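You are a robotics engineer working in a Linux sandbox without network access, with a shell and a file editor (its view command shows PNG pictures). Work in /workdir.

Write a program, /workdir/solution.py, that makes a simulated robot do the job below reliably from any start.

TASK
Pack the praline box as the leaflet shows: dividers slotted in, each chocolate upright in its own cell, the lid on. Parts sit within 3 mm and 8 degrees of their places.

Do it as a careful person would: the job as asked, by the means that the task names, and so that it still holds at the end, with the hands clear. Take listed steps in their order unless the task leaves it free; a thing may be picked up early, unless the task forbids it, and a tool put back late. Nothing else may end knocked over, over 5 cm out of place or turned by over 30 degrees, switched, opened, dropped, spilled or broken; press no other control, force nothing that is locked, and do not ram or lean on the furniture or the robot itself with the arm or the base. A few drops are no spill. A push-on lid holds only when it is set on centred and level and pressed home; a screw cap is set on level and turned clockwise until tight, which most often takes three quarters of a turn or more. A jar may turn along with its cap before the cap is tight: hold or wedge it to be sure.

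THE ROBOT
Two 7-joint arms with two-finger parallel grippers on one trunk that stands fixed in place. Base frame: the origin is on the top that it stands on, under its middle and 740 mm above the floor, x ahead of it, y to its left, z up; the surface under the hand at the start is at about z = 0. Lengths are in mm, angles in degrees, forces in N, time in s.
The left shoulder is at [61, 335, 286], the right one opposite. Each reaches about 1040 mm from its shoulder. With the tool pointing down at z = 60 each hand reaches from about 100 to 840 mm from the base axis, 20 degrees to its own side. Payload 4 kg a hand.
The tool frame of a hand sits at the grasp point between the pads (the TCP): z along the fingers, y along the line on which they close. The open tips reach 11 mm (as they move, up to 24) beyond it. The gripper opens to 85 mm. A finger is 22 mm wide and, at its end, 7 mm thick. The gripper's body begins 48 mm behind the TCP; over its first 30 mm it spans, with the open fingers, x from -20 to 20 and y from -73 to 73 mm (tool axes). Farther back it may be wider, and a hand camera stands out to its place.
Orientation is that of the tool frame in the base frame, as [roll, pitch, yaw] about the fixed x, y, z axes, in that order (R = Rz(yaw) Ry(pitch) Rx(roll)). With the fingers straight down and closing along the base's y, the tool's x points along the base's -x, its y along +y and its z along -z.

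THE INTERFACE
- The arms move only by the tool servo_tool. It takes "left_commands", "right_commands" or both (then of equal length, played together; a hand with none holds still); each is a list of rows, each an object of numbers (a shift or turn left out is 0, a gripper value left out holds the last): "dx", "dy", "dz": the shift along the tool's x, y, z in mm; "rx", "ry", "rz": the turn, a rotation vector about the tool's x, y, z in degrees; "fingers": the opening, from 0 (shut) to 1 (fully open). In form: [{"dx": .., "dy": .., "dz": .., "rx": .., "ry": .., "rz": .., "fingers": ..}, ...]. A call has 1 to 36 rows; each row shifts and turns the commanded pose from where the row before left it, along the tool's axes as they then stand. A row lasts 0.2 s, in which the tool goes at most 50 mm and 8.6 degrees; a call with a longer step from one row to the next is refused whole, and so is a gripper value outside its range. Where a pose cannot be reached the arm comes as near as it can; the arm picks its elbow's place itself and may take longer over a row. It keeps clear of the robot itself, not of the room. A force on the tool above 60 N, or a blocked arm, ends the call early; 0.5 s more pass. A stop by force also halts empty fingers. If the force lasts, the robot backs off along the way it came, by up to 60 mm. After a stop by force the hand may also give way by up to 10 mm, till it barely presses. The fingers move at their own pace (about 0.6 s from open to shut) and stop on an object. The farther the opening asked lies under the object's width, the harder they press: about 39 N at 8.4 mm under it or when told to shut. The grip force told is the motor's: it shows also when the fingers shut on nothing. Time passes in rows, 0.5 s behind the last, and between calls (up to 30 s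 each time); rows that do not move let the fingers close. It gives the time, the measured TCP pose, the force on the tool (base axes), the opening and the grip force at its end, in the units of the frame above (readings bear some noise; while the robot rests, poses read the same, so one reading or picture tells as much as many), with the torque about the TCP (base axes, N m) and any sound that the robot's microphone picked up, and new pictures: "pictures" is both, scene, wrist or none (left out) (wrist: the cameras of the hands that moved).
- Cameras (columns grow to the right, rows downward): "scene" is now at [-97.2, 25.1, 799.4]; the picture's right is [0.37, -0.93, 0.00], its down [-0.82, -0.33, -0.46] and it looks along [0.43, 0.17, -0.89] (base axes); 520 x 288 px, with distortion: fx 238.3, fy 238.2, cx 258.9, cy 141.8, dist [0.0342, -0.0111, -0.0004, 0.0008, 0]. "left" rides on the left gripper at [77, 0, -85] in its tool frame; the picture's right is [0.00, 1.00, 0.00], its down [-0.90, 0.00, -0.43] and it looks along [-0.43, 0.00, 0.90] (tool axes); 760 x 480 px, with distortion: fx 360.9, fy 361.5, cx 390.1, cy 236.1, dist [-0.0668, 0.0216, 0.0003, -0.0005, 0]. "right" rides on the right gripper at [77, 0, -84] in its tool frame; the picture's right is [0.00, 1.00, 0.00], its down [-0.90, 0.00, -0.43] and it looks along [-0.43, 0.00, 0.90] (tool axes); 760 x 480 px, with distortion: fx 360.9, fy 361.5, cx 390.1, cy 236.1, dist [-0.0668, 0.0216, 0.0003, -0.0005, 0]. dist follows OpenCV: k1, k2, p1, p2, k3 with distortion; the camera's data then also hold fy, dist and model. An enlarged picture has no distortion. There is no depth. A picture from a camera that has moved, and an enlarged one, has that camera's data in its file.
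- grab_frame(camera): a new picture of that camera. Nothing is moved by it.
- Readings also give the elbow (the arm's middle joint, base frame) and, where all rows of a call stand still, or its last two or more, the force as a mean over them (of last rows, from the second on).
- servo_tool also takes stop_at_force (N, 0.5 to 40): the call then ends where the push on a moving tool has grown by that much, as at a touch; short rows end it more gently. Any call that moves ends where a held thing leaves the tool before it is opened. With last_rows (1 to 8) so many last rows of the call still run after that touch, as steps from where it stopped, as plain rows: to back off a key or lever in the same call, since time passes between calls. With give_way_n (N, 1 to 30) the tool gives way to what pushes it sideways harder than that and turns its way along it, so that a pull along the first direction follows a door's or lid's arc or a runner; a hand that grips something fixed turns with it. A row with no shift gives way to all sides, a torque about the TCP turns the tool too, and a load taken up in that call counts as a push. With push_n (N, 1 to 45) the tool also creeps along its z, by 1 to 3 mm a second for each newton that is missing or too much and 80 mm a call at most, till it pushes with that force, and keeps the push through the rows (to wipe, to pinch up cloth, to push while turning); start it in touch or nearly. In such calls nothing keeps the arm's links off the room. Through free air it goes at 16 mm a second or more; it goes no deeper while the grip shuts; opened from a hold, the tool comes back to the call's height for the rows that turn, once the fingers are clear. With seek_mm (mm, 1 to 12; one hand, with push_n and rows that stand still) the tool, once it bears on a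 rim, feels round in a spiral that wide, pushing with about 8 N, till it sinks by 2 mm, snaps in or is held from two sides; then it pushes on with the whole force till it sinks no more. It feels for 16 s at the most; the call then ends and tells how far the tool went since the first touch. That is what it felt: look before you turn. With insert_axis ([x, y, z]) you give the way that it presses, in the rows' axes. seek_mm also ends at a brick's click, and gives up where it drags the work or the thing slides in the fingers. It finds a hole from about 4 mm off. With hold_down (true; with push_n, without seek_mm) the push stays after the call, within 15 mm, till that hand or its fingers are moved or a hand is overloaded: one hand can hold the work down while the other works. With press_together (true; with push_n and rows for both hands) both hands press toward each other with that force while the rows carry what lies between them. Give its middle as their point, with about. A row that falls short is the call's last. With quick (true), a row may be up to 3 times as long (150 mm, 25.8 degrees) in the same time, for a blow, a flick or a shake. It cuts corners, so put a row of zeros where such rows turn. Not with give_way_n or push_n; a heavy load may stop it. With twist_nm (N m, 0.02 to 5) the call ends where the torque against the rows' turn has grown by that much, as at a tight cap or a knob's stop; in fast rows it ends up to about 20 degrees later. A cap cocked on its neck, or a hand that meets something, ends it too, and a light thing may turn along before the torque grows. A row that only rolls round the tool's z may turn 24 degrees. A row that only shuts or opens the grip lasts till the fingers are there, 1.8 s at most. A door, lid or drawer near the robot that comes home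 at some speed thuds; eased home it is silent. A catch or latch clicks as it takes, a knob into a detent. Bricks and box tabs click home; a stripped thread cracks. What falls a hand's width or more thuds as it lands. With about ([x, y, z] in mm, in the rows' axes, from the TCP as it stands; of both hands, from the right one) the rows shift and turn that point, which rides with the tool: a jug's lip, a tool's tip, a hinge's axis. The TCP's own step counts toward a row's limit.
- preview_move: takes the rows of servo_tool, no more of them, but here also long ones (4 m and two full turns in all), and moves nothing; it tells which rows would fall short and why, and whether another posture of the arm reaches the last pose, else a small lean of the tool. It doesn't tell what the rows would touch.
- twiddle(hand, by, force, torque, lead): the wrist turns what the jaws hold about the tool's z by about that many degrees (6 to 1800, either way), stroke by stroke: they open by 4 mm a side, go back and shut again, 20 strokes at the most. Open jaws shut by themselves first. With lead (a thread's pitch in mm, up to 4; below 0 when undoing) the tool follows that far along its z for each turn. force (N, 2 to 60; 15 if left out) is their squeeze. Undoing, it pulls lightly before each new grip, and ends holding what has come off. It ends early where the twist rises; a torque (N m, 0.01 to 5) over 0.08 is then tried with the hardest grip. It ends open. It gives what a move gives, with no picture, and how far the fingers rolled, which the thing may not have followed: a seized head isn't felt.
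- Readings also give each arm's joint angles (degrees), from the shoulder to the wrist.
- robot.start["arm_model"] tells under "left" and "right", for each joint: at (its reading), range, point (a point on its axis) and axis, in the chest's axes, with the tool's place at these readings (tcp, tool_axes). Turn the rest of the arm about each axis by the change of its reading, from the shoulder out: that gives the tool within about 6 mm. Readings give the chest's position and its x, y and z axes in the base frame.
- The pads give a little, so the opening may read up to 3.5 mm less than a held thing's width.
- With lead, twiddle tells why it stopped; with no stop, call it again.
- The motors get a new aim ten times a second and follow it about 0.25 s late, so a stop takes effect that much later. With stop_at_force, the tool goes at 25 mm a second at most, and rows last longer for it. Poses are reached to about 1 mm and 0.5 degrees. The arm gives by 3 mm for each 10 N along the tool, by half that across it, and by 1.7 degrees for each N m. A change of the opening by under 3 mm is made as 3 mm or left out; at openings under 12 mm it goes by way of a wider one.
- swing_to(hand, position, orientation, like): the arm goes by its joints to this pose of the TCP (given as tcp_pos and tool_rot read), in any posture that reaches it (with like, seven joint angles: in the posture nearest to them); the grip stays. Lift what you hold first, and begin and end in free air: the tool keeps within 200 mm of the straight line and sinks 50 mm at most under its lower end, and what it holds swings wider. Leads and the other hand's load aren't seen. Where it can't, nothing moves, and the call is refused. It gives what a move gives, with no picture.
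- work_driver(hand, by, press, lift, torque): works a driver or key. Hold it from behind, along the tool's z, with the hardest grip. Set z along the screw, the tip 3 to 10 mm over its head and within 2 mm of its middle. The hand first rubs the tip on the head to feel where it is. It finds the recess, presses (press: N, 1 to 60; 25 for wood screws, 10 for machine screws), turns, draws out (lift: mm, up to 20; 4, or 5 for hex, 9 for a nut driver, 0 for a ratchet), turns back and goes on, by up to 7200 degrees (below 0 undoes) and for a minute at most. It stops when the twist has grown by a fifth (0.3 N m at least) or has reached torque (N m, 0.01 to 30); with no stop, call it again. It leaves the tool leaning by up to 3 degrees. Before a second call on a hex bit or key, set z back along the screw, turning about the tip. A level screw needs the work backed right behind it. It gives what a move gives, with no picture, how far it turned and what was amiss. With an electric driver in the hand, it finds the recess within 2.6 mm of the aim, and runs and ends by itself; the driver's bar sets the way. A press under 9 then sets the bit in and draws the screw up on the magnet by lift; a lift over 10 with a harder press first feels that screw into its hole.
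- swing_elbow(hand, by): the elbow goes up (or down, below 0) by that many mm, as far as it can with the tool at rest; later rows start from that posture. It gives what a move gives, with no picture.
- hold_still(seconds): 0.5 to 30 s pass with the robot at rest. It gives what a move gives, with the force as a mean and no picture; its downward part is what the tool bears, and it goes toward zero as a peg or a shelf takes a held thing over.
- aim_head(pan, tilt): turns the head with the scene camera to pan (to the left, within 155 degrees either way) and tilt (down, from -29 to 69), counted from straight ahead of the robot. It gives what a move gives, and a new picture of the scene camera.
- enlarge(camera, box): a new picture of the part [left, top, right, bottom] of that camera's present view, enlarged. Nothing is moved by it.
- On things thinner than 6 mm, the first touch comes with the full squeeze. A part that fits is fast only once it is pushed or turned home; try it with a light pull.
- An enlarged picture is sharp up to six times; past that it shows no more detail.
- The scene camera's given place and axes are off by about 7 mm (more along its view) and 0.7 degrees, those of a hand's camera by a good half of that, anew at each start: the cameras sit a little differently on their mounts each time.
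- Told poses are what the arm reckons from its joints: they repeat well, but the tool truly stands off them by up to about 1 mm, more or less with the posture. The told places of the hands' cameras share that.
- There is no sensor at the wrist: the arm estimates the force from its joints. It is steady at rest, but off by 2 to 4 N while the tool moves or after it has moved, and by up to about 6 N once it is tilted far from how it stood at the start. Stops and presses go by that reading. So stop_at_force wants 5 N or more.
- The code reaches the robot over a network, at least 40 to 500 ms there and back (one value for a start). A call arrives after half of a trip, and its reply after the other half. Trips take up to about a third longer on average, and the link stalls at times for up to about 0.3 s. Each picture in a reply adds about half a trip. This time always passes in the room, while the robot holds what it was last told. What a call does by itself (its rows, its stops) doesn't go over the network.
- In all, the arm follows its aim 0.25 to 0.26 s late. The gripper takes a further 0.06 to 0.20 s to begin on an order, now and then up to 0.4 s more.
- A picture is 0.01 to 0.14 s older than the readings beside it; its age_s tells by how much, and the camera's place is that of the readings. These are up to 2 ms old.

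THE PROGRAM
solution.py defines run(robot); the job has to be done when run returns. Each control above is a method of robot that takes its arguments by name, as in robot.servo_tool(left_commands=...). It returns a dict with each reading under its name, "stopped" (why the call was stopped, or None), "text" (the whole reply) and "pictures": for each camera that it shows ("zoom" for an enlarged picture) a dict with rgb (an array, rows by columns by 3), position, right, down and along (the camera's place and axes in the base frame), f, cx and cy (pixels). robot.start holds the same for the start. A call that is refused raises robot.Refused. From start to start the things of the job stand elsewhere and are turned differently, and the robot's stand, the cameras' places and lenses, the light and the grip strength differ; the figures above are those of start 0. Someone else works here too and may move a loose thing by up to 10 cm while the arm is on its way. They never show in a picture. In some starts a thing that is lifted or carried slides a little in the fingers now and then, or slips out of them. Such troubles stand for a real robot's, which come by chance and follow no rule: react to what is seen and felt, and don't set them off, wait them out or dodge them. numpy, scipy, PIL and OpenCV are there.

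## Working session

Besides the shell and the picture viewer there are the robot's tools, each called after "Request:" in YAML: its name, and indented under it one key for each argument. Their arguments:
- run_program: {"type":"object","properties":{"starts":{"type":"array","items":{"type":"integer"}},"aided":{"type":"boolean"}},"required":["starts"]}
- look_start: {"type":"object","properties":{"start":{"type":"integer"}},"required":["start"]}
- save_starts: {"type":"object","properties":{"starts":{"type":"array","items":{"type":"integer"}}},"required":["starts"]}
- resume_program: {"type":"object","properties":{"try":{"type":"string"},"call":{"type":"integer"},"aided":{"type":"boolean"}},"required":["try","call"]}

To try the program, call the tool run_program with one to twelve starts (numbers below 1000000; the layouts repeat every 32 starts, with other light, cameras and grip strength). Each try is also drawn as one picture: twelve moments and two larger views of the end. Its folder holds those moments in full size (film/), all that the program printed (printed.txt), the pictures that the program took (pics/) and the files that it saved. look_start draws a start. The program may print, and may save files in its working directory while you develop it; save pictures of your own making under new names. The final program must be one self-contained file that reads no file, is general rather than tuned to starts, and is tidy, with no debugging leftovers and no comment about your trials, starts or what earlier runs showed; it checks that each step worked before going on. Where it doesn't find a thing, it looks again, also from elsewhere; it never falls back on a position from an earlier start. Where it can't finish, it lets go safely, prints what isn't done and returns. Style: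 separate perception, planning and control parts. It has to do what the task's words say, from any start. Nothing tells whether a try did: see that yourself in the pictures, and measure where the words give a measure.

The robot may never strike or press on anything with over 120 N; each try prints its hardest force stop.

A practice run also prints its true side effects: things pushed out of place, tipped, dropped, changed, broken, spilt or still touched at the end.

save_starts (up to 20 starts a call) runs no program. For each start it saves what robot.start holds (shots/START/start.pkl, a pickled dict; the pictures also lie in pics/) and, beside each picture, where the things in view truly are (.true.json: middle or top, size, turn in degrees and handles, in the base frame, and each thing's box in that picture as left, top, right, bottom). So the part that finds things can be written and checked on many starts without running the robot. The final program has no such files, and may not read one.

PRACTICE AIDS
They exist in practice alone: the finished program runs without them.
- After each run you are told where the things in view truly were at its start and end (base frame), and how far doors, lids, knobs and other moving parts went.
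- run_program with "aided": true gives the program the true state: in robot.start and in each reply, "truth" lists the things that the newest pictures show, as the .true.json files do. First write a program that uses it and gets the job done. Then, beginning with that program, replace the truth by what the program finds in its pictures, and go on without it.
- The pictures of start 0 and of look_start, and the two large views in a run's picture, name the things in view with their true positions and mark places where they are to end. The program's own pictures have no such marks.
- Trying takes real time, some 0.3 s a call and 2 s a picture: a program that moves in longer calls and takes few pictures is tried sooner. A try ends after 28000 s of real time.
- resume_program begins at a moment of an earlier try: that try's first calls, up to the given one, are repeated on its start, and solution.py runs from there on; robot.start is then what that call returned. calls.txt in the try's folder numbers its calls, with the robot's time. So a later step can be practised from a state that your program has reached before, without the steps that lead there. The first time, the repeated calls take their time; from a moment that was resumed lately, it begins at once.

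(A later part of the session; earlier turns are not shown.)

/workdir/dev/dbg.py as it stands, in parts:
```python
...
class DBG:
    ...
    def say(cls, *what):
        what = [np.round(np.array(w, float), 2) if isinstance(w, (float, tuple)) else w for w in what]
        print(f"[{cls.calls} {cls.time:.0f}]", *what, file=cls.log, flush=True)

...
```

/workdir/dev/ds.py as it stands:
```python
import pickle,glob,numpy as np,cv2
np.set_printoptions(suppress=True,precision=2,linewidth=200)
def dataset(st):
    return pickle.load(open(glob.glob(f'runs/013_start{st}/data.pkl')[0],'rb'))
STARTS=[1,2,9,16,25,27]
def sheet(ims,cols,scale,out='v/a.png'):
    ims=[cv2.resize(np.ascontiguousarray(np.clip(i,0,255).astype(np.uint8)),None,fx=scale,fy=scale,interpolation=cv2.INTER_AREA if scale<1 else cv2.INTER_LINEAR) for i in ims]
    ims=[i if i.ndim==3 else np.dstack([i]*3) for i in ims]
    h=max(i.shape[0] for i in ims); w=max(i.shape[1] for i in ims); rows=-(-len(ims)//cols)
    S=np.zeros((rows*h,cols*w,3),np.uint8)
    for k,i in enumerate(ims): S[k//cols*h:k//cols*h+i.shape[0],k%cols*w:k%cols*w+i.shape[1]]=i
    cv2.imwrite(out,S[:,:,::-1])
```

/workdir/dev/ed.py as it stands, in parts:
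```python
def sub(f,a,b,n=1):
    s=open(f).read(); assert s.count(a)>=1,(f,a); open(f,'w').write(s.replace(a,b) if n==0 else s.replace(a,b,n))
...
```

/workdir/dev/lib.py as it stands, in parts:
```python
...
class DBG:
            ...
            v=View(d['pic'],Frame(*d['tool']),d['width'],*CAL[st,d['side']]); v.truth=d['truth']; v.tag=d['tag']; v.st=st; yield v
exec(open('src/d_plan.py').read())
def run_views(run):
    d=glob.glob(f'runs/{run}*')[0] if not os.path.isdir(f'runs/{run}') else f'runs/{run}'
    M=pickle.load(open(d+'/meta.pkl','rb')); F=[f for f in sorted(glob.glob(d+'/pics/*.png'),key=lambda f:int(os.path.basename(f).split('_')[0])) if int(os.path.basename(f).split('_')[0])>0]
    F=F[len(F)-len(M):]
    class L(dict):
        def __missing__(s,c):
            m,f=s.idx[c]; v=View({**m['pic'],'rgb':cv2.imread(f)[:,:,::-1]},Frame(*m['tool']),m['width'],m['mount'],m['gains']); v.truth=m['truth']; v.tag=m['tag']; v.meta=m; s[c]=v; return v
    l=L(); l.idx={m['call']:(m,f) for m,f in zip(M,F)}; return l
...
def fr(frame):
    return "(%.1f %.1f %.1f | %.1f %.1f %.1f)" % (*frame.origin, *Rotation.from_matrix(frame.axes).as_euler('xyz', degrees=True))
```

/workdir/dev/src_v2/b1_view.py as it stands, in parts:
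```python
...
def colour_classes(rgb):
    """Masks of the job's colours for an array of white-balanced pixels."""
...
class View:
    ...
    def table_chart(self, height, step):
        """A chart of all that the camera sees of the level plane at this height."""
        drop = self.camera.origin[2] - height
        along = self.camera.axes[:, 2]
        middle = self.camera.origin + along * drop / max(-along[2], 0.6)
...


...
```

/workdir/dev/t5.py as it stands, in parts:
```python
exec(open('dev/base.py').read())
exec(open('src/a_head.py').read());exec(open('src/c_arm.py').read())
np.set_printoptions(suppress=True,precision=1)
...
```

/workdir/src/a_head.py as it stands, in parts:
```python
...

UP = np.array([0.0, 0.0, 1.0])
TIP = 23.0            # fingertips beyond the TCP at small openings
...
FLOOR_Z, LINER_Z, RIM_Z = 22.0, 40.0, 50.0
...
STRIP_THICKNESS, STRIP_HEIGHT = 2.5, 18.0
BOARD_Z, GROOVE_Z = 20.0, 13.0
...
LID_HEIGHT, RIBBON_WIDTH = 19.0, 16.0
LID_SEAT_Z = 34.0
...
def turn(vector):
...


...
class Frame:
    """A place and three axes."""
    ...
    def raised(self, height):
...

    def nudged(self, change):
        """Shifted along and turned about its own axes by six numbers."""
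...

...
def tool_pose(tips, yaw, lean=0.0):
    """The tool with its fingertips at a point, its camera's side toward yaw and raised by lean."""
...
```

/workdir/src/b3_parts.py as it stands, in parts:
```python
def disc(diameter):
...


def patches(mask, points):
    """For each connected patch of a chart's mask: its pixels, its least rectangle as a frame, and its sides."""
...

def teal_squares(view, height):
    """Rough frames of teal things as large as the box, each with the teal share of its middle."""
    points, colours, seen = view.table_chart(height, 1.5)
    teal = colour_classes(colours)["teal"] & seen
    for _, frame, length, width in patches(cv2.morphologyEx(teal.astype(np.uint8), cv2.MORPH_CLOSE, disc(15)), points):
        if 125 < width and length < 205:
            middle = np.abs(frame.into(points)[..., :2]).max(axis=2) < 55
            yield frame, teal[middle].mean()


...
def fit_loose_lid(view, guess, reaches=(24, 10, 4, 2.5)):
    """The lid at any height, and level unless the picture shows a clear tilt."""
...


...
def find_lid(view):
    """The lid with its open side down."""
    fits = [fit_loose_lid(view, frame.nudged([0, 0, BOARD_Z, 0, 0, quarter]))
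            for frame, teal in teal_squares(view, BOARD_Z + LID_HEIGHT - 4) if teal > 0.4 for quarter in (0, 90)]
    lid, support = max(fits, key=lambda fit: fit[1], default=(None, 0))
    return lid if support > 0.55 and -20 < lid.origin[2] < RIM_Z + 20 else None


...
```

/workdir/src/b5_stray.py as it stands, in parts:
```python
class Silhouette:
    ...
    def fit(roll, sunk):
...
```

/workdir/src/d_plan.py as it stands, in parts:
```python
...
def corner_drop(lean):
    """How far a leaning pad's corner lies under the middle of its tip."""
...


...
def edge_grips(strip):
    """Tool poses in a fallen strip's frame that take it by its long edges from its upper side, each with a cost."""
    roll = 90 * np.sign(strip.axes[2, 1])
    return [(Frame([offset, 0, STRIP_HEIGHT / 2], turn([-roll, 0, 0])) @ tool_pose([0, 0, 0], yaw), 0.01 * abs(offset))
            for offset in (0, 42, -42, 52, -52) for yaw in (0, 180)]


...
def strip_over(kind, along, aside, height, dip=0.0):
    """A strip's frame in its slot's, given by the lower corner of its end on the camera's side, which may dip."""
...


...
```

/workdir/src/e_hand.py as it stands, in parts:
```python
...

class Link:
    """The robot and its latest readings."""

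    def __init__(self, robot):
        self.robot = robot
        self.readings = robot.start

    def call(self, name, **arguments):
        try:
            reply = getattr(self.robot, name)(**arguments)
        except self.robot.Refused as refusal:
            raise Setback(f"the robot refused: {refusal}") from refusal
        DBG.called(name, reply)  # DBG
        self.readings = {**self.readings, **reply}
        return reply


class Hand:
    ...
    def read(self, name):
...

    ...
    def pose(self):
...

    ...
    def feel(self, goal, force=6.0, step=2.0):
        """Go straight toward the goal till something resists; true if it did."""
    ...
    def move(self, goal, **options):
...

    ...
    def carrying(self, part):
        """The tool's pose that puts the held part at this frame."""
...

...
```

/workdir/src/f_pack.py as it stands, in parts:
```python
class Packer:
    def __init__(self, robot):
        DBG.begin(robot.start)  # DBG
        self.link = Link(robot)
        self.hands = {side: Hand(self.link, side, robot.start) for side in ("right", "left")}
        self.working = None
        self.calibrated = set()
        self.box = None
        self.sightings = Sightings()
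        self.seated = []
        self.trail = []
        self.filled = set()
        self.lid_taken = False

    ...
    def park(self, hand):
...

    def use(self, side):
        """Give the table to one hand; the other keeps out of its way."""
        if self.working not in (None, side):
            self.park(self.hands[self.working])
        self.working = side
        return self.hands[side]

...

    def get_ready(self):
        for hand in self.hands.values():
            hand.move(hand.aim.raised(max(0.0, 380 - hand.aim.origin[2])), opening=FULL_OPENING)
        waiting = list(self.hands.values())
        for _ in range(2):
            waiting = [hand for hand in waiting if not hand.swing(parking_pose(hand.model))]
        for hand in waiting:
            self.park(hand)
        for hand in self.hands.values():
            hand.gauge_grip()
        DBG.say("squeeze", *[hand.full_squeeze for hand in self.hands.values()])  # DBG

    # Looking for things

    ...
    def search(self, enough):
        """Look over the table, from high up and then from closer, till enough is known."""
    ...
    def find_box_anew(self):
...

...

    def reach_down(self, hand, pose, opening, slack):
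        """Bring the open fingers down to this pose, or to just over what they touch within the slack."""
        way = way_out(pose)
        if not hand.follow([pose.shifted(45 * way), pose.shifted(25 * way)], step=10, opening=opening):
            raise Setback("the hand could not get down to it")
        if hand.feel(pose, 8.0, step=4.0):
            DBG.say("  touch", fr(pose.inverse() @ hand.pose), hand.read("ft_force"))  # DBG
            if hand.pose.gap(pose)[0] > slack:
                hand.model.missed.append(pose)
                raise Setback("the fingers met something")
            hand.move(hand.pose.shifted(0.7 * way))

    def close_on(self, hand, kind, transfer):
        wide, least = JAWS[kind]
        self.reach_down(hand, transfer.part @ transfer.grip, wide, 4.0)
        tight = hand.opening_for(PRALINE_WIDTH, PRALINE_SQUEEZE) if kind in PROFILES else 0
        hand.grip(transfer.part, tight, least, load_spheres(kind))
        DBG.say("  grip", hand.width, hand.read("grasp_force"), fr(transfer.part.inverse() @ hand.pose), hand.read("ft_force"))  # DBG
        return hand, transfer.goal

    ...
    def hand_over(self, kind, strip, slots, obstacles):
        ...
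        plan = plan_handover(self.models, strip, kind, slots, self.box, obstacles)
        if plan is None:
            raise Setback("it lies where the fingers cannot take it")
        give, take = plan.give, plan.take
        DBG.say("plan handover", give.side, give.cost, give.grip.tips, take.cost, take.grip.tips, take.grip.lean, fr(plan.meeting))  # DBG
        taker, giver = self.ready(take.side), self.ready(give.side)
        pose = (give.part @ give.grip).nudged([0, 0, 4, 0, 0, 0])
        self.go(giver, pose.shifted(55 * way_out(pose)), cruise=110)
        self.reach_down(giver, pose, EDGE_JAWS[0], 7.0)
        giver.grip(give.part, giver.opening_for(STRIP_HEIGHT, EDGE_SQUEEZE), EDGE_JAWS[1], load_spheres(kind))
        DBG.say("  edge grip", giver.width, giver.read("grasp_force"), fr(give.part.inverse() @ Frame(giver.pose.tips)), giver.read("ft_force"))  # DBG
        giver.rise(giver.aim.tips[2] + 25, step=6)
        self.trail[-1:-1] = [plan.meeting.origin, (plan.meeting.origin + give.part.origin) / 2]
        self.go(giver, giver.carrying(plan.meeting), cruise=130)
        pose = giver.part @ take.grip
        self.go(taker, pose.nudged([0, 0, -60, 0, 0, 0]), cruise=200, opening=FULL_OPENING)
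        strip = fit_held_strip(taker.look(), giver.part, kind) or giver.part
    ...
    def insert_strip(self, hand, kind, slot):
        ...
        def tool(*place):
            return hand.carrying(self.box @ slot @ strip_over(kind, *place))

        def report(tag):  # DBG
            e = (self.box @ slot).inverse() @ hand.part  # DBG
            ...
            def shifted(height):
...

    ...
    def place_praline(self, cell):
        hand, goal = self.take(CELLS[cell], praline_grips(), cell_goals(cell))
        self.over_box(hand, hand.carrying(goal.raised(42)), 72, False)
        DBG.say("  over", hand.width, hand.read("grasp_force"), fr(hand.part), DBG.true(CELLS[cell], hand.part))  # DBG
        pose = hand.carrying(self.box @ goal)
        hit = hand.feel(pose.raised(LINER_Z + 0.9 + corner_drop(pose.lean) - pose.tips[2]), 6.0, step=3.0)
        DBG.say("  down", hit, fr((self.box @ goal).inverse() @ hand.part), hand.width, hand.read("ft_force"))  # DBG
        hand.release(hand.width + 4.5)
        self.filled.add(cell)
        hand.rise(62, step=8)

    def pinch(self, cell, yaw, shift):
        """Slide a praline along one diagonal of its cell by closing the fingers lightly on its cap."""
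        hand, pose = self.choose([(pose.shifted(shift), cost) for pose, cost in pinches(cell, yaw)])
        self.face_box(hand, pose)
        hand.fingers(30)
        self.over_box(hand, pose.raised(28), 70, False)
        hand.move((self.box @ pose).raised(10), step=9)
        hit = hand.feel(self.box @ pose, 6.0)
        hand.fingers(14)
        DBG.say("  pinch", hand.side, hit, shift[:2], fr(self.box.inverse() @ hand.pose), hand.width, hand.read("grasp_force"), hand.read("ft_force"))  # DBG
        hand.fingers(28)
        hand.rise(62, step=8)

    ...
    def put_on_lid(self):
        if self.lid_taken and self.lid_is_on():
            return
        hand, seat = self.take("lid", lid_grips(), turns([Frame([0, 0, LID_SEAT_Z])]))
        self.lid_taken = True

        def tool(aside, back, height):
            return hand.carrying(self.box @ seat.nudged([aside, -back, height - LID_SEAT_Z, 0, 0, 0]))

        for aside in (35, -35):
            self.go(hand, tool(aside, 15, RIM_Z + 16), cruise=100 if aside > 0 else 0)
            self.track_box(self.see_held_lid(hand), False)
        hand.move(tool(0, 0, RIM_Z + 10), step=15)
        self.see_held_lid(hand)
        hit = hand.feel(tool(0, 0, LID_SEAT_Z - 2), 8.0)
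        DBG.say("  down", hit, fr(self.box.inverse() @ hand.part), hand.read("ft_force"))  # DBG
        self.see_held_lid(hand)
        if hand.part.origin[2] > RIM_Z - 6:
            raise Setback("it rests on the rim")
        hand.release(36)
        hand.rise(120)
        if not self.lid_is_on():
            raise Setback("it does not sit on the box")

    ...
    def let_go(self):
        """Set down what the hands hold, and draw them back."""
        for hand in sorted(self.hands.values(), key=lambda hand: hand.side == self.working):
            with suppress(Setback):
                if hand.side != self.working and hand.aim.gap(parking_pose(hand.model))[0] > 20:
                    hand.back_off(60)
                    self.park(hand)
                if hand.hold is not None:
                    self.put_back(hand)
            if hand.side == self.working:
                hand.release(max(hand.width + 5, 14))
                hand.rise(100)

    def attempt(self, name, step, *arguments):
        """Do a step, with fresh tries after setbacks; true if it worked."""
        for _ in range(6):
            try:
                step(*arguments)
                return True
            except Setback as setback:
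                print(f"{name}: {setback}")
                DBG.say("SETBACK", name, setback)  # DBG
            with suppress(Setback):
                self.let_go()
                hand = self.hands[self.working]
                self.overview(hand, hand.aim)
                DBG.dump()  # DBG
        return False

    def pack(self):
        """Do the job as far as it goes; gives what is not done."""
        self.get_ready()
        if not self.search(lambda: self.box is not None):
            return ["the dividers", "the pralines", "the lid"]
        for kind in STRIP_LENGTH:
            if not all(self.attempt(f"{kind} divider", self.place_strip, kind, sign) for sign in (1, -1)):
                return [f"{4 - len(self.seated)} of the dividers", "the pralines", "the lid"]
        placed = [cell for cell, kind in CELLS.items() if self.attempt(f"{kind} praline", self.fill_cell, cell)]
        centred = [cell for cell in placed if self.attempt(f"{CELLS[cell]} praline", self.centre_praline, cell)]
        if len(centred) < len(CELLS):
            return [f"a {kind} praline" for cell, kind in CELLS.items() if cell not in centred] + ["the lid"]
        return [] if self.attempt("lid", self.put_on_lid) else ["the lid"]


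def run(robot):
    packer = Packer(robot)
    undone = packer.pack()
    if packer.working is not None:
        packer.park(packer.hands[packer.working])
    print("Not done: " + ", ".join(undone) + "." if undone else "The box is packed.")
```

```bash
cd /workdir; python3 - <<'E'
exec(open('dev/lib.py').read())
V=run_views('029_start157'); ims=[]
for c in (248,252,313,323):
    v=V[c]
    points, colours, seen = v.table_chart(35, 1.5)
    teal = colour_classes(colours)["teal"] & seen
    cl=cv2.morphologyEx(teal.astype(np.uint8), cv2.MORPH_CLOSE, disc(15))
    im=colours.clip(0,255).astype(np.uint8); im[cl>0]=im[cl>0]//2+np.array([120,0,0],np.uint8)
    ims+= [v.rgb, cv2.resize(im,(760,480))]
sheet(ims,4,0.6)
E
```

```text
(no output)
```

View /workdir/v/a.png

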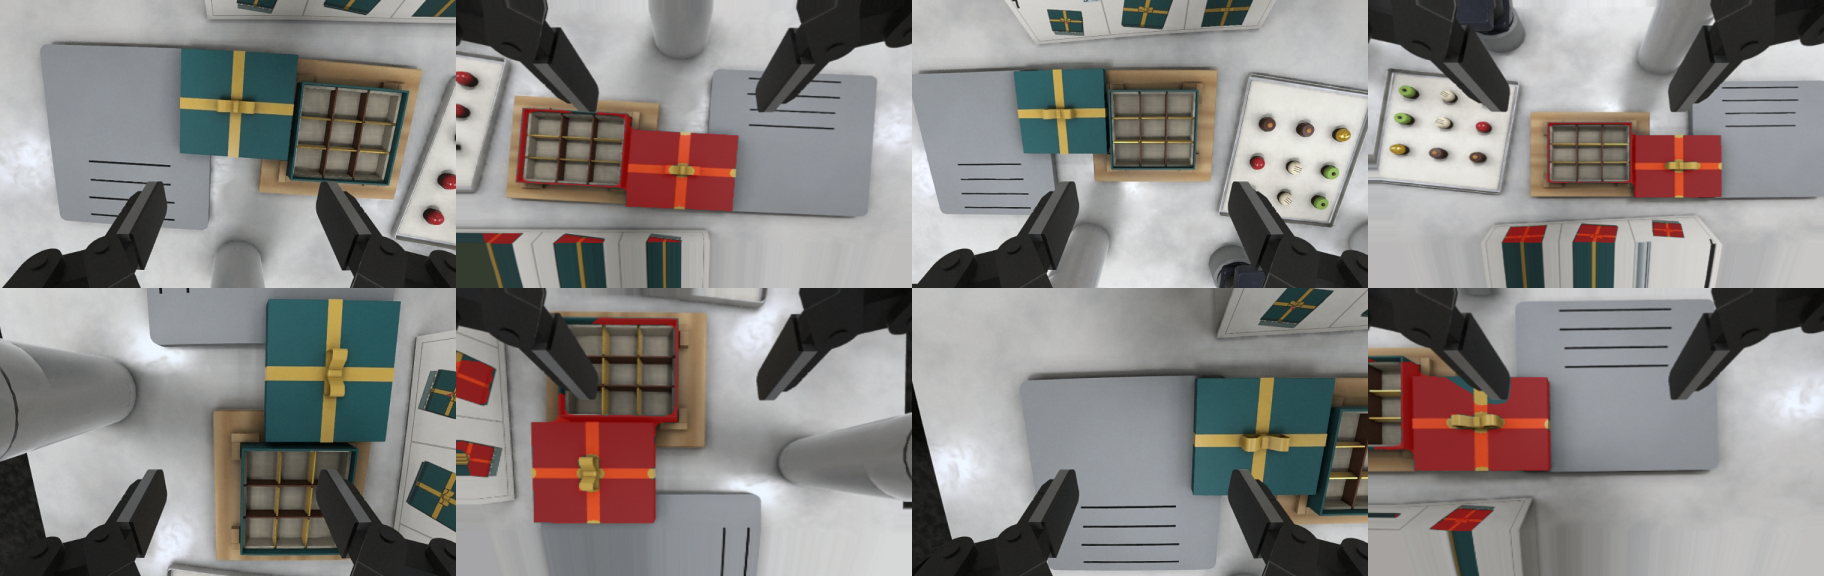

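```bash
cd /workdir; for s in 138 155; do echo == $s; grep -E 'FALL|SETBACK|SLIP|ODD|strays|plan|touch|grip|meeting|taken|SHORT|END lid|lifts| down ' runs/029_start$s/log.txt | cut -c1-200 | head -90; done
```

```text
== 138
[48 97] plan long right 0.7 [15.    0.    9.76] 77.91 -5.0 90.0
[56 112]   grip 2.3 24.9 (16.9 -0.8 32.7 | 179.9 5.0 0.0) [ 0.3 -0.4  1.8]
[59 118] FALL long route (337.1 66.8 76.8 | -19.9 -0.0 88.4)
[60 119] SETBACK long divider test drop
[64 124]    ODD long divider strip [325.0, 84.0, 39.0] -95.0 92
[68 131]    lifts [  inf -2.96   inf   inf] [inf inf inf inf]
[85 159] strays [333.88  81.91  25.  ] (332.8 84.4 38.9 | -90.0 30.9 85.0) TRUE 325 84 39 y-95 t92
[85 159] plan handover right 0.46 [-42.   0.   9.] 0.05 [0.  0.  8.8] 0.0 (400.0 -110.0 170.0 | -45.0 0.0 0.0)
[107 218]   edge grip 18.2 17.7 (-42.4 4.4 8.7 | 90.0 85.0 -30.9) [-0.6 -1.   0.8]
[113 234]   meeting (0.0 -1.5 -0.0 | -0.0 0.0 -1.6) TRUE 401 -106 176 y179 t47 (400.6 -105.3 177.1 | -45.0 -1.2 -1.2)
[117 241]   taken 2.6 [-0.1  3.1  0.2] [0.3 0.  2.7]
[132 268]   down along -0.17 lat -1.07 -0.94 z 23.5 pitch 0.07 [-0.5  1.   1.3]
[139 277]    lifts [ 1.83  0.25 -1.33 -4.81] [ 1.98  0.37 -0.76 -1.06]
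[140 286] plan long right 2.51 [-40.     0.    15.11] 77.91 35.0 -90.0
[150 313] SHORT right [24.43  0.45] None [ 95.4  39.4  18.7 108.9  77.9  -8.5 -86.6] [ 82.8   41.79   0.   108.94   0.     6.18  -3.7 ]
[150 313] SETBACK long divider the hand could not get down to it
[154 319] plan long right 3.35 [-49.    0.   14.3] 78.4 30.0 -90.0
[163 344]   grip 2.3 24.5 (-60.0 -0.6 34.3 | -179.9 -29.9 -0.3) [1.5 0.1 3.8]
[166 351] FALL long route (348.5 -50.5 73.5 | -17.4 -1.4 -63.4)
[167 353] SETBACK long divider test drop
[172 361]    ODD long divider strip [350.0, -45.0, 43.0] 118.0 68
[178 370]    lifts [inf inf inf inf] [inf inf inf inf]
[192 390] strays [330.49  -5.19  25.  ] (342.0 -48.3 39.5 | -64.6 -13.2 -62.2) TRUE 350 -45 43 y118 t68
[192 390] plan handover left 0.43 [0. 0. 9.] 0.59 [40.    0.    9.76] -5.0 (330.0 110.0 170.0 | 45.0 0.0 0.0)
[202 424]   edge grip 18.2 16.7 (0.2 -4.9 9.0 | 50.6 -48.8 -133.7) [-2.4 -1.1  0.9]
[209 444]   meeting (0.0 0.9 0.0 | -0.0 0.0 0.4) TRUE 330 104 175 y1 t54 (331.5 104.9 175.9 | 44.9 -0.3 0.4)
[212 451]   taken 3.3 [ 0.5 -0.5  0.7] [-0.2  3.4  1.1]
[225 473]   down along 0.18 lat -0.66 -0.45 z 39.0 pitch 0.09 [ 0.6 -0.4  2.3]
[227 476]   down along 0.39 lat 0.74 0.95 z 38.9 pitch 0.09 [ 0.  -0.7  1.5]
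[229 479]   down along -0.22 lat -1.56 -1.35 z 39.0 pitch 0.09 [-0.8 -0.4  1.7]
[231 482]   down along -0.03 lat 1.10 -0.68 z 39.5 pitch -0.31 [ 1.  -0.2  2.2]
[233 485]   down along -0.43 lat -1.04 0.43 z 38.6 pitch 0.19 [-0.5  0.1  2.6]
[235 488]   down along 0.40 lat 2.41 2.64 z 38.9 pitch 0.09 [ 0.3 -0.4  1.5]
[237 490]   down along -0.22 lat -1.58 -1.35 z 38.6 pitch 0.09 [ 0.2 -1.1  2.4]
[243 498]    lifts [inf inf inf inf] [7.1  5.9  4.75 2.98]
[243 498] SETBACK long divider it does not sit in its slots
[247 504]    ODD long divider strip [307.0, -7.0, 45.0] 90.0 11
[251 511]    lifts [inf inf inf inf] [7.66 5.89 4.62 2.33]
[266 531] strays [324.36 -12.95  25.  ] (306.5 -5.8 35.8 | -0.0 -11.6 90.0) TRUE 307 -7 45 y90 t11
[266 531] plan stray right 0.01 [0.   0.   9.76] 5.0
[270 546]   grip 2.3 24.3 (-2.2 -0.5 33.0 | 179.8 -5.3 0.4) [-0.3  1.3  2. ]
[280 566]   down along -1.18 lat 0.27 1.13 z 22.7 pitch -0.26 [-0.1  0.5  1.6]
[287 574]    lifts [ 3.    0.76  0.26 -3.85] [ 2.08 -0.05  1.26  0.4 ]
[287 574] plan short right 0.01 [0.   0.   9.76] 78.18 5.0 0.0
[294 588]   grip 2.3 24.3 (-1.7 -0.7 32.7 | -179.9 -4.8 -0.1) [ 0.  -0.5  1.1]
[297 593] FALL short route (289.6 212.8 77.2 | 20.0 -0.3 51.2)
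[298 595] SETBACK short divider test drop
[302 599]    ODD short divider strip [295.0, 200.0, 35.0] -129.0 99
[306 606]    lifts [inf inf inf inf] [inf inf inf inf]
[321 630] strays [292.41 209.6   25.  ] (287.1 205.5 36.7 | 104.9 -18.4 51.1) (227.7 315.1 13.1 | 0.0 -1.5 78.0) TRUE 295 200 35 y-129 t99
[321 630] plan handover left 0.42 [-42.   0.   9.] 0.05 [0.  0.  8.8] 0.0 (400.0 110.0 170.0 | 45.0 0.0 0.0)
[328 656]   touch (1.3 0.8 -6.4 | -0.0 -0.2 0.0) [ 0.4  0.1 -1.1]
[330 658] SETBACK short divider the fingers closed on nothing
[334 664]    ODD short divider strip [296.0, 199.0, 35.0] -130.0 99
[338 669]    lifts [inf inf inf inf] [inf inf inf inf]
[357 701] strays [292.41 209.6   25.  ] (287.8 203.2 37.1 | 104.9 -17.8 49.9) (227.8 312.9 13.4 | 0.0 -0.2 78.6) TRUE 296 199 35 y-130 t99
[357 701] plan handover left 0.42 [-42.   0.   9.] 0.05 [0.  0.  8.8] 0.0 (400.0 110.0 170.0 | 45.0 0.0 0.0)
[364 728]   touch (-0.9 -0.6 -5.1 | 0.1 0.0 -0.0) [-0.6 -1.4  1.7]
[366 730] SETBACK short divider the fingers closed on nothing
[370 737]    ODD short divider strip [296.0, 198.0, 34.0] -131.0 99
[375 744]    lifts [inf inf inf inf] [inf inf inf inf]
[392 774] strays [292.41 209.6   25.  ] (288.6 202.2 36.5 | 104.8 -17.6 48.9) (227.9 313.0 13.2 | 0.0 -0.3 78.6) TRUE 296 198 34 y-131 t99
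[392 774] plan handover right 0.71 [42.  0.  9.] 0.11 [0.   0.   9.76] -5.0 (330.0 0.0 170.0 | -45.0 0.0 0.0)
[397 799]   touch (-1.3 -0.5 -5.4 | -0.0 -0.2 -0.0) [0.  0.3 1.9]
[399 801] SETBACK short divider the fingers closed on nothing
[403 808] SHORT right [ 95.9  133.55] None [ 111.8   45.7   98.5   92.3  -46.2   82.5 -175.3] [66.64 17.7   0.   96.3   0.   52.    0.  ]
[407 820]    ODD short divider strip [297.0, 196.0, 34.0] -132.0 100
[411 825]    lifts [inf inf inf inf] [inf inf inf inf]
[426 852] strays [292.41 209.6   25.  ] (288.9 202.2 35.9 | 106.6 -17.7 47.5) (227.7 315.0 13.2 | 0.0 -1.4 78.0) TRUE 297 196 34 y-132 t100
[426 852] plan handover right 0.68 [42.  0.  9.] 0.05 [0.  0.  8.8] 0.0 (400.0 -110.0 170.0 | -45.0 0.0 0.0)
[437 884]   touch (2.6 2.7 -7.6 | 0.0 -0.2 0.2) [ 0.4 -0.2  2.5]
[437 884] SETBACK short divider the fingers met something
[443 891]    ODD short divider strip [297.0, 196.0, 34.0] -132.0 100
[449 899]    lifts [inf inf inf inf] [inf inf inf inf]
[466 926] strays [292.41 209.6   25.  ] (289.1 202.5 36.0 | 106.3 -17.9 47.4) (227.7 315.2 13.2 | 0.0 -1.6 78.1) TRUE 297 196 34 y-132 t100
[466 926] plan handover left 0.86 [0. 0. 9.] 0.64 [44.    0.    9.76] -5.0 (330.0 110.0 170.0 | 45.0 0.0 0.0)
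[473 950]   edge grip 18.2 17.3 (-0.4 -2.5 8.1 | -114.5 -49.9 0.6) [-1.8 -1.1  6.8]
[480 967]   meeting (0.0 2.2 0.0 | -0.0 0.0 -1.6) TRUE 327 104 175 y179 t38 (328.9 105.0 177.0 | 44.9 1.2 -1.1)
[484 974]   taken 3.3 [ 1.4 -0.2  1.2] [-0.3  3.7  2.3]
[502 1006]   down along 0.72 lat -1.05 -1.61 z 40.5 pitch 0.18 [ 0.3  0.4 -0.8]
[504 1009]   down along 1.13 lat 1.00 0.46 z 34.6 pitch 0.18 [1.3 2.  0.3]
[506 1013]   down along 1.52 lat -1.00 -1.54 z 23.9 pitch 0.18 [ 2.1 -0.3  2.1]
[514 1022]    lifts [ 0.67 -1.45  3.95  1.68] [ 0.43 -1.37  3.8   1.65]
[514 1022] plan short right 0.01 [0.   0.   9.76] 78.53 5.0 0.0
[525 1043]   grip 2.3 24.0 (-1.2 -0.1 33.7 | -179.9 -5.2 0.2) [2.4 1.  1. ]
[529 1049] FALL short route (304.1 151.5 77.0 | -19.9 -0.2 41.1)
[530 1051] SETBACK short divider test drop
[535 1057]    ODD short divider strip [296.0, 147.0, 17.0] -151.0 77
[540 1064]    lifts [inf inf inf inf] [inf inf inf inf]
[555 1087] strays [302.45 154.72  25.  ] (300.3 140.7 14.0 | -72.3 -12.2 28.6) TRUE 296 147 17 y-151 t77
== 155
[45 89] plan long right 0.13 [ 0.    0.   11.65] 101.23 15.0 90.0
[53 102]   grip 2.2 29.3 (-6.2 -0.6 33.6 | 180.0 -15.0 0.1) [ 0.  -1.8  0.7]
[61 114]   down along 0.34 lat -0.01 -0.42 z 22.0 pitch 0.10 [-0.8 -1.9  3.7]
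[67 121]    lifts [ 0.54 -0.95  0.35 -4.27] [ 0.58 -1.06  0.56 -0.34]
[67 121] plan long right 0.22 [ 0.    0.   11.65] 101.22 15.0 90.0
[74 131]   grip 2.2 29.5 (-5.3 -0.1 33.8 | -179.9 -14.8 -0.0) [ 2.1 -1.1  1.1]
[77 135] FALL long route (274.9 228.6 75.0 | 19.2 -0.8 99.2)
[78 136] SETBACK long divider test drop
[82 141]    ODD long divider strip [285.0, 232.0, 45.0] -82.0 92
[86 145]    lifts [inf inf inf inf] [inf inf inf inf]
[100 158] strays [279.24 229.59  25.  ] (275.3 231.0 45.6 | -90.0 -18.8 -82.1) TRUE 285 232 45 y-82 t92
[100 158] plan handover right 0.54 [42.  0.  9.] 0.11 [0.   0.   9.76] -5.0 (400.0 -110.0 170.0 | -45.0 0.0 0.0)
[125 218]   edge grip 18.1 20.1 (42.1 2.9 12.2 | 90.0 -82.1 18.8) [-0.7 -2.   2.2]
[132 237]   meeting (0.0 0.2 0.0 | 0.0 0.0 1.2) TRUE 398 -97 179 y1 t46 (399.7 -99.2 177.0 | -44.4 0.8 1.1)
[135 242]   taken 2.2 [ 0.5  0.2 -1.1] [ 0.9 -3.1 -0.1]
[140 251] SHORT right [6.99 0.85] None [-44.1   7.1  26.9  94.1  -3.7  80.2  11.6] [-66.97   6.62   0.    92.78   0.    80.61   6.97]
[151 267]   down along -1.96 lat 0.17 0.97 z 31.5 pitch 0.09 [1.1 2.9 2.4]
[153 269]   down along 0.71 lat 1.27 1.05 z 31.7 pitch 0.39 [0.4 0.2 0.1]
[155 272]   down along 0.77 lat -0.73 -0.96 z 31.9 pitch -0.01 [ 1.  -0.6  0. ]
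[157 274]   down along 0.58 lat 0.76 -0.72 z 31.7 pitch 0.19 [-0.2 -0.9 -1. ]
[159 276]   down along 0.90 lat -1.03 0.98 z 31.5 pitch 0.19 [-0.4 -0.4 -0.1]
[161 279]   down along 0.51 lat 1.57 2.08 z 31.4 pitch 0.19 [ 0.6 -0.5  0.2]
[163 281]   down along 0.54 lat -1.96 -2.46 z 31.9 pitch -0.21 [-0.3 -0.2  0.6]
[169 289]    lifts [2.67 0.99  inf  inf] [inf inf inf inf]
[169 289] SETBACK long divider it does not sit in its slots
[173 294]    ODD long divider strip [300.0, 130.0, 45.0] -89.0 11
[177 302]    lifts [2.   1.16  inf  inf] [inf inf inf inf]
[192 324] strays [325.91 135.31  25.  ] (301.1 128.1 34.4 | 0.0 13.3 90.6) TRUE 300 130 45 y-89 t11
[192 324] plan stray left 0.1 [ 0.    0.   10.71] 10.0
[196 338]   grip 2.2 28.9 (-3.4 -0.3 33.2 | 180.0 -10.0 0.0) [ 0.8 -0.6 -1.3]
[206 352]   down along 0.23 lat -0.11 -0.01 z 22.4 pitch -0.43 [1.7 0.3 1.3]
[216 376]    lifts [ 1.75 -0.14  0.67  1.12] [ 2.78  1.01  0.42 -0.12]
[216 376] plan short left 0.29 [ 0.    0.   11.65] 101.02 -15.0 0.0
[226 393]   grip 2.2 29.0 (5.6 1.3 33.8 | -179.9 15.1 0.2) [ 0.8  0.7 -1.8]
[229 398] FALL short route (332.8 282.8 73.4 | -0.0 0.0 43.5)
[230 399] SETBACK short divider test drop
[234 404]    ODD short divider strip [342.0, 277.0, 21.0] -136.0 91
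[238 410]    lifts [inf inf inf inf] [inf inf inf inf]
[254 432] strays [332.34 284.02  25.  ] (335.7 282.9 21.2 | 90.0 -1.2 44.1) (261.6 418.8 13.0 | 0.0 -0.4 -78.3) TRUE 342 277 21 y-136 t91
[254 432] plan handover left 0.52 [42.  0.  9.] 0.05 [0.  0.  8.8] 0.0 (330.0 0.0 170.0 | 45.0 0.0 0.0)
[259 454]   touch (0.5 -0.1 -2.9 | 0.0 -0.3 -0.1) [ 0.5 -1.   0.1]
[261 456] SETBACK short divider the fingers closed on nothing
[265 461]    ODD short divider strip [344.0, 274.0, 21.0] -137.0 91
[269 467]    lifts [inf inf inf inf] [inf inf inf inf]
[285 490] strays [332.34 284.02  25.  ] (338.3 280.5 21.5 | 90.0 -0.9 42.8) (261.8 418.6 12.5 | 0.0 -1.1 -78.0) TRUE 344 274 21 y-137 t91
[285 490] plan handover left 0.5 [42.  0.  9.] 0.05 [0.  0.  8.8] 0.0 (400.0 110.0 170.0 | 45.0 0.0 0.0)
[291 513]   touch (-0.7 0.1 -3.0 | -0.2 -0.4 0.0) [-0.5 -1.4  0.9]
[293 515] SETBACK short divider the fingers closed on nothing
[297 522]    ODD short divider strip [345.0, 273.0, 21.0] -138.0 91
[302 530]    lifts [inf inf inf inf] [inf inf inf inf]
[318 554] strays [332.34 284.02  25.  ] (339.5 279.2 20.6 | 90.0 -1.1 42.4) (262.9 419.4 12.7 | 0.0 -0.2 -78.6) TRUE 345 273 21 y-138 t91
[318 554] plan handover right 0.71 [-42.   0.   9.] 0.11 [0.   0.   9.76] -5.0 (400.0 -110.0 170.0 | -45.0 0.0 0.0)
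[324 581] SHORT right [174.82  12.49] None [ 56.6  67.3 -49.6   4.2  49.  108.6 150.1] [ 63.51  67.47   0.    30.25   0.4   81.27 158.82]
[325 582] SETBACK short divider the hand could not get there
[330 592]    ODD short divider strip [345.0, 273.0, 21.0] -138.0 91
[334 597]    lifts [inf inf inf inf] [inf inf inf inf]
[351 629] strays [332.34 284.02  25.  ] (339.5 279.3 21.2 | 90.0 -0.9 42.5) (262.7 419.3 13.7 | 0.0 -0.2 -78.4) TRUE 345 273 21 y-138 t91
[351 629] plan handover right 0.0 [0. 0. 9.] 0.64 [44.    0.    9.76] -5.0 (330.0 -110.0 170.0 | -45.0 0.0 0.0)
[359 658]   edge grip 18.1 19.3 (-0.9 2.1 13.5 | -90.0 -42.5 179.1) [-0.2 -7.5  7.2]
[367 678]   meeting (0.0 -0.2 -0.0 | 0.0 0.0 -0.1) TRUE 330 -101 179 y0 t46 (330.5 -104.7 176.2 | -45.0 -0.3 -0.0)
[371 685]   taken 2.2 [-0.4  0.9 -2.1] [-1.7 -3.9  2.8]
[388 710]   down along 0.15 lat -1.10 -0.93 z 45.1 pitch 0.17 [-0.5 -0.3  0.9]
[391 713]   down along 1.43 lat -0.57 -0.47 z 44.7 pitch 0.47 [ 0.7 -0.5 -0.1]
[394 716]   down along 0.21 lat -0.31 -0.61 z 45.1 pitch 0.27 [-0.3  0.2  0.6]
[397 720]   down along 1.08 lat 0.26 -2.12 z 44.8 pitch 0.37 [ 1.3 -1.6  0.7]
[400 723]   down along -0.64 lat -0.24 1.16 z 45.0 pitch 0.17 [ 0.4 -0.3  2.9]
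[403 726]   down along -1.00 lat 1.44 1.59 z 45.0 pitch 0.07 [-0.7 -0.8  1. ]
[406 730]   down along -0.45 lat -1.19 -1.78 z 45.2 pitch -0.33 [-0.8  0.7  2.9]
[412 737]    lifts [inf inf inf inf] [7.37 5.02 6.14 5.12]
[412 737] SETBACK short divider it does not sit in its slots
[416 742]    ODD short divider strip [327.0, 158.0, 45.0] -1.0 12
[420 749]    lifts [inf inf inf inf] [6.78 5.04 6.73 4.68]
[435 771] strays [324.04 134.46  25.  ] (328.9 158.1 35.9 | -0.0 -11.6 -0.7) TRUE 327 158 45 y-1 t12
[435 771] plan stray right 0.13 [0.   0.   9.76] 5.0
[442 796]   grip 2.2 29.6 (-2.3 0.2 32.7 | 179.9 -5.1 0.3) [ 0.3 -4.3 -0.6]
[451 807]   down along -0.33 lat 0.20 0.08 z 21.6 pitch 0.03 [-1.2 -3.1  3.4]
[458 814]    lifts [2.93 0.66 1.89 0.46] [3.2  0.62 2.38 0.45]
[458 814] plan short right 0.19 [ 0.    0.   12.56] 101.3 20.0 0.0
[465 824]   grip 2.2 28.9 (-7.5 0.2 33.9 | 179.7 -20.2 -0.1) [-1.  -3.7  0. ]
[468 832] FALL short route (322.2 166.1 74.8 | -18.3 -1.2 7.7)
[469 833] SETBACK short divider test drop
[473 838]    ODD short divider strip [321.0, 174.0, 44.0] -170.0 89
[477 844]    lifts [inf inf inf inf] [inf inf inf inf]
[492 864] strays [322.62 170.13  25.  ] (322.4 165.3 44.7 | -90.0 5.9 9.5) TRUE 321 174 44 y-170 t89
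[492 864] plan handover right 0.44 [-42.   0.   9.] 0.05 [0.  0.  8.8] 0.0 (400.0 -110.0 170.0 | -45.0 0.0 0.0)
[502 895]   edge grip 18.1 19.8 (-41.5 3.0 9.7 | 90.0 9.5 -5.9) [ 0.5 -1.6  3.3]
[508 910]   meeting (-0.0 -1.1 -0.0 | 0.0 0.0 -0.0) TRUE 402 -103 177 y180 t44 (400.8 -104.1 177.3 | -45.1 0.2 0.0)
[512 916]   taken 2.2 [-0.1  1.5 -1.9] [-1.8 -5.1  2.8]
[527 939]   down along -1.15 lat -0.38 -0.63 z 21.4 pitch 0.15 [-0.2 -0.1 -0.9]
[533 945]    lifts [ 0.43 -0.6   2.2   0.3 ] [ 1.9  -0.43  2.42  0.02]
```

```bash
cd /workdir; cp -r src dev/src_v3; python3 - <<'E'
exec(open('dev/ed.py').read())
print(open('dev/ed.py').read())
sub('b3_parts.py' if False else 'src/b3_parts.py','''def teal_squares(view, height):
    """Rough frames of teal things as large as the box, each with the teal share of its middle."""
    points, colours, seen = view.table_chart(height, 1.5)
    teal = colour_classes(colours)["teal"] & seen
    for _, frame, length, width in patches(cv2.morphologyEx(teal.astype(np.uint8), cv2.MORPH_CLOSE, disc(15)), points):
''','''def teal_squares(view, height, thinnest=0.0):
    """Rough frames of teal things as large as the box, each with the teal share of its middle."""
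    step = 1.5
    points, colours, seen = view.table_chart(height, step)
    teal = colour_classes(colours)["teal"] & seen
    solid = cv2.morphologyEx(teal.astype(np.uint8), cv2.MORPH_OPEN, disc(thinnest / step))
    for _, frame, length, width in patches(cv2.morphologyEx(solid, cv2.MORPH_CLOSE, disc(23 / step)), points):
''',1)
E
```

```text
def sub(f,a,b,n=1):
    s=open(f).read(); assert s.count(a)>=1,(f,a); open(f,'w').write(s.replace(a,b) if n==0 else s.replace(a,b,n))
def between(f,a,b,new):
    s=open(f).read(); i=s.index(a); j=len(s) if b is None else s.index(b,i); open(f,'w').write(s[:i]+new+s[j:])
```

```bash
cd /workdir; cat > dev/t42.py <<'E'
exec(open('dev/lib.py').read())
import sys
from multiprocessing import Pool
def find(view,th):
    fits = [fit_loose_lid(view, frame.nudged([0, 0, BOARD_Z, 0, 0, quarter]))
            for frame, teal in teal_squares(view, BOARD_Z + LID_HEIGHT - 4,th) if teal > 0.4 for quarter in (0, 90)]
    lid, support = max(fits, key=lambda fit: fit[1], default=(None, 0))
    return lid if support > 0.55 and -20 < lid.origin[2] < RIM_Z + 20 else None
def job(run):
    V=run_views(run); out=[]
    for c in list(V.idx)[:200]:
        if V.idx[c][0]['tag'] not in('search','overview'): continue
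        v=V[c]
        t=[t for t in v.truth or [] if 'lid' in t['name']]
        if not t: continue
        r=[]
        for th in (0,20):
            l=find(v,th); r.append(None if l is None else round(float(np.linalg.norm(l.origin[:2]-t[0]['centre'][:2])),1))
        out.append((c,*r))
        if len(out)>14: break
    return run,out
runs=[os.path.basename(d) for d in glob.glob('runs/029_*')+glob.glob('runs/026_*')]
with Pool(8) as p:
    for run,out in p.map(job,runs): print(run,[o for o in out if o[1] is not None or o[2] is not None])
E
nproc; time python3 dev/t42.py
```

```text
2
029_start152 [(20, 3.9, 3.9), (23, 4.6, 4.6), (298, 0.8, 0.8)]
029_start151 [(25, 3.4, 3.4), (82, 3.4, 3.4), (107, 2.0, 2.0), (213, 1.7, 1.7), (244, 1.3, 1.3)]
029_start155 [(24, 6.5, 6.5), (173, 1.2, 1.2), (234, 0.2, 0.2), (265, 0.4, 0.4), (297, 0.6, 0.6), (330, None, 0.2)]
029_start154 [(25, 11.2, 11.2), (56, 0.9, 0.9), (247, 2.2, 2.2), (396, 1.2, 1.2)]
029_start157 [(20, 5.0, 5.0), (23, 5.1, 5.1), (78, 1.4, 1.4), (134, 0.9, 0.9), (190, 1.7, 1.7), (248, None, 0.8), (252, None, 1.1), (259, None, 1.3)]
029_start138 [(24, 4.3, 4.3), (154, 1.8, 1.8), (302, 1.4, 1.4), (334, 0.2, 0.2), (370, 0.2, 0.2)]
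029_start158 [(21, 3.4, 3.4), (52, 2.4, 2.4), (58, 2.1, 2.1), (110, 1.9, 1.9), (165, 1.9, 1.9), (267, 1.3, 1.3)]
029_start156 [(23, 1.0, 1.0), (61, 1.4, 1.4), (211, 1.4, 1.4)]
026_start148 [(20, 4.1, 4.1), (23, 4.1, 4.1), (26, 3.0, 3.0), (29, 2.1, 2.1), (71, 2.9, 2.9), (73, 1.0, 1.0), (75, 0.9, 0.9), (78, 1.6, 1.6), (421, 1.1, 1.1), (437, 1.2, 1.2), (456, 1.5, 1.5)]
026_start131 [(20, 9.9, 9.9), (24, 7.2, 7.2), (26, 5.4, 5.4), (605, 1.7, 1.7), (623, 1.7, 1.7), (639, 2.0, 2.0), (657, 2.2, 2.2), (674, 1.7, 1.7), (691, 1.7, 1.7)]
026_start140 [(20, 3.2, 3.2), (23, 3.1, 3.1)]
026_start145 [(23, 2.9, 2.9), (50, 1.1, 1.1)]
026_start130 [(9, 8.9, 8.9), (12, 9.1, 9.1)]
026_start147 [(23, 7.8, 7.8)]
026_start128 [(25, 2.2, 2.2)]
026_start146 [(24, 5.6, 5.6), (400, 0.9, 0.9)]
026_start159 [(9, 2.3, 2.3), (12, 2.2, 2.2), (149, 2.8, 2.8)]
026_start129 [(22, 6.1, 6.1), (25, 6.3, 6.3), (29, 4.8, 4.8), (32, 5.7, 5.7)]
026_start144 [(9, 7.6, 7.6), (12, 7.6, 7.6), (15, 6.9, 6.9), (149, 1.3, 1.3), (152, 0.3, 0.3)]
026_start138 [(23, 4.3, 4.3), (83, 1.1, 1.1), (100, 0.9, 0.9), (116, 1.0, 1.0), (132, 1.3, 1.3), (148, 1.2, 1.2), (164, 1.2, 1.2)]
real	0m18.616s
user	0m33.880s
sys	0m2.492s
```

```bash
cd /workdir; python3 - <<'E'
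exec(open('dev/ed.py').read())
sub('src/b3_parts.py','''teal_squares(view, BOARD_Z + LID_HEIGHT - 4) if''','''teal_squares(view, BOARD_Z + LID_HEIGHT - 4, 20.0) if''')
sub('src/d_plan.py','''    return [(Frame([offset, 0, STRIP_HEIGHT / 2], turn([-roll, 0, 0])) @ tool_pose([0, 0, 0], yaw), 0.01 * abs(offset))
            for offset in (0, 42, -42, 52, -52) for yaw in (0, 180)]
''','''    return [(Frame([offset, 0, STRIP_HEIGHT / 2], turn([-roll, 0, 0])) @ tool_pose(corner_drop(lean) * UP, yaw, lean),
             0.01 * abs(offset) + 0.025 * abs(lean))
            for offset in (0, 42, -42, 52, -52) for yaw in (0, 180) for lean in (0, 10, -10, 18, -18)]
''')
sub('src/f_pack.py','''    def reach_down(self, hand, pose, opening, slack):
        """Bring the open fingers down to this pose, or to just over what they touch within the slack."""''','''    def reach_down(self, hand, pose, opening, slack, ease):
        """Bring the open fingers down to this pose; from a touch within the slack they ease off a little."""''')
sub('src/f_pack.py','hand.move(hand.pose.shifted(0.7 * way))','hand.move(hand.pose.shifted(ease * way))')
sub('src/f_pack.py','transfer.part @ transfer.grip, wide, 4.0)','transfer.part @ transfer.grip, wide, 4.0, 0.7)')
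sub('src/f_pack.py','EDGE_JAWS[0], 7.0)','EDGE_JAWS[0], 7.0, -0.3)')
sub('src/f_pack.py','''        hit = hand.feel(pose.raised(LINER_Z''','''        hand.feel(pose.raised(LINER_Z''')
sub('src/f_pack.py','DBG.say("  down", hit, fr((self','DBG.say("  down", fr((self')
sub('src/f_pack.py','hit = hand.feel(self.box @ pose, 6.0)','hand.feel(self.box @ pose, 6.0)')
sub('src/f_pack.py','hand.side, hit, shift','hand.side, shift')
sub('src/f_pack.py','hit = hand.feel(tool(0, 0, LID_SEAT_Z - 2), 8.0)','hand.feel(tool(0, 0, LID_SEAT_Z - 2), 8.0)')
sub('src/f_pack.py','DBG.say("  down", hit, fr(self.box','DBG.say("  down", fr(self.box')
sub('src/f_pack.py','''            return hand.carrying(self.box @ slot @ strip_over(kind, *place))

        def report''','''            return hand.carrying(self.box @ slot @ strip_over(kind, *place))
  # DBG
        def report''')
E
grep -n "hit" src/*.py; sed -n 1,20p dev/t13.py
```

```text
src/a_head.py:35:PROFILES = {"cherry": CUP + DOME, "foil": CUP + DOME, "white": CUP + DOME,
src/a_head.py:40:         (1, 1): "white", (-1, -1): "white", (1, -1): "cherry", (-1, 1): "cherry"}
src/b1_view.py:1:def white_gains(rgb):
src/b1_view.py:10:    """Masks of the job's colours for an array of white-balanced pixels."""
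src/b3_parts.py:245:    return "white" if share["cream"] > 0.35 and stripes > 0.08 else None
src/e_hand.py:187:            self.gains = white_gains(picture["rgb"])
exec(open('dev/lib.py').read())
import time,collections
L=pickle.load(open('dev/lay.pkl','rb')); t0=time.time()
BOX={st:(325,y) for y,ss in {185:(0,12,17,19,26,29,30),-215:(2,5,6,9,11,15,16,21,25,31),35:(4,18),-15:(7,8,10,14,22,24),85:(13,23,28),135:(27,)}.items() for st in ss}; BOX.update({1:(275,235),3:(275,235),20:(275,235)})
import sys
for st in map(int,sys.argv[1:]) if sys.argv[1:] else range(32):
    S=pickle.load(open(f'shots/{st}/start.pkl','rb')); T=L[st]
    models={s:ArmModel(S,s) for s in('left','right')}
    box=Frame.flat(*BOX[st],0,0)
    for m in models.values(): m.keep_out=leaflet_keep_out(box)
    out=[]
    lid=next(t for t in T if 'lid' in t['name']); lf=Frame.flat(*lid['centre'],lid['yaw']+90)
    T=[t for t in T if 'strip' not in t['name']]+[dict(name=n,centre=lf.out([d,0,0]).round(),yaw=lid['yaw']) for n,d in (('long',-202),('long',-169),('short',-136),('short',-103))]
    for t in T:
        k=[k for k in('lid','long','short',*PROFILES) if k in t['name']]
        if not k: continue
        k=k[0]
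        if k=='lid': jobs=[(turns([Frame.flat(*t['centre'][:2],20,t['yaw']+90)]),lid_grips(),turns([Frame([0,0,34])]))]
        elif k in STRIP_LENGTH: jobs=[(turns([Frame.flat(*t['centre'][:2],13,t['yaw'])]),strip_grips(k),turns([slot_frame(k,s)])) for s in(1,-1)]
        else: jobs=[(turns([Frame([*t['centre'][:2],4])],30),praline_grips(),cell_goals(c)) for c in CELLS if CELLS[c]==k]
```

```bash
cd /workdir; python3 - <<'E'
exec(open('dev/ed.py').read())
def top(f,text):
    s=open(f).read(); open(f,'w').write(text+s)
top('src/a_head.py','''"""Packs the praline box: four dividers slotted in, nine pralines centred in their cells, the lid on.

Perception fits models of the parts to the hand cameras' pictures, planning picks arm, grip and route,
and control carries the steps out, checks each in a picture and tries it again after a setback.
Lengths are in mm, angles in degrees and forces in N.
"""

''')
def bar(name): return f"# {'=' * 110}\n# {name}\n# {'=' * 110}\n\n"
sub('src/a_head.py','UP = np.array',bar("The parts, and geometry")+'UP = np.array')
top('src/b1_view.py',bar("Perception"))
top('src/c_arm.py',bar("Planning"))
top('src/e_hand.py',bar("Control"))
sub('src/e_hand.py','''class Link:''','''TROUBLES = (Setback, ValueError, cv2.error)   # the last two come from pictures that no fit makes sense of


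class Link:''')
sub('src/f_pack.py','''class Packer:
''','''class Packer:
    """Does the job step by step, with one hand over the table at a time."""

''')
sub('src/f_pack.py','self.working = None','self.working = "right"')
sub('src/f_pack.py','if self.working not in (None, side):','if self.working != side:')
sub('src/f_pack.py','''        DBG.say("squeeze", *[hand.full_squeeze for hand in self.hands.values()])  # DBG
''','''        DBG.say("squeeze", *[hand.full_squeeze for hand in self.hands.values()])  # DBG
        self.find_box_anew()
''')
sub('src/f_pack.py','''        self.get_ready()
        if not self.search(lambda: self.box is not None):
''','''        if not self.attempt("box", self.get_ready):
''')
sub('src/f_pack.py','''            except Setback as setback:
                print(f"{name}: {setback}")
                DBG.say("SETBACK", name, setback)  # DBG
            with suppress(Setback):''','''            except TROUBLES as trouble:
                print(f"{name}: {trouble}")
                DBG.say("SETBACK", name, trouble)  # DBG
            with suppress(*TROUBLES):''')
sub('src/f_pack.py','''    if packer.working is not None:
        packer.park(packer.hands[packer.working])
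''','''    with suppress(Setback):
        packer.park(packer.hands[packer.working])
''')
sub('src/f_pack.py','''    def get_ready(self):
''','''    def get_ready(self):
        """Bring both arms into the planned posture, learn their grips' strength and find the box."""
''')
E
python3 build.py final; python3 -m pyflakes solution.py 2>&1 | head; awk 'length>125' solution.py | wc -l; grep -n "DBG" solution.py; sed -n 1,30p solution.py
```

```text
1909 lines
python3.13: No module named pyflakes
2
"""Packs the praline box: four dividers slotted in, nine pralines centred in their cells, the lid on.

Perception fits models of the parts to the hand cameras' pictures, planning picks arm, grip and route,
and control carries the steps out, checks each in a picture and tries it again after a setback.
Lengths are in mm, angles in degrees and forces in N.
"""

import copy
from contextlib import suppress
from itertools import product

import numpy as np
import cv2
from scipy.ndimage import gaussian_filter1d
from scipy.optimize import least_squares
from scipy.spatial.transform import Rotation

# ==============================================================================================================
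# The parts, and geometry
# ==============================================================================================================

UP = np.array([0.0, 0.0, 1.0])
TIP = 23.0            # fingertips beyond the TCP at small openings
FULL_OPENING = 85.0

# The box: x across, y along, heights over the table.
BOX_HALF = np.array([72.3, 78.3])
WALL = 3.0
FLOOR_Z, LINER_Z, RIM_Z = 22.0, 40.0, 50.0
PITCH = np.array([44.4, 48.4])
```

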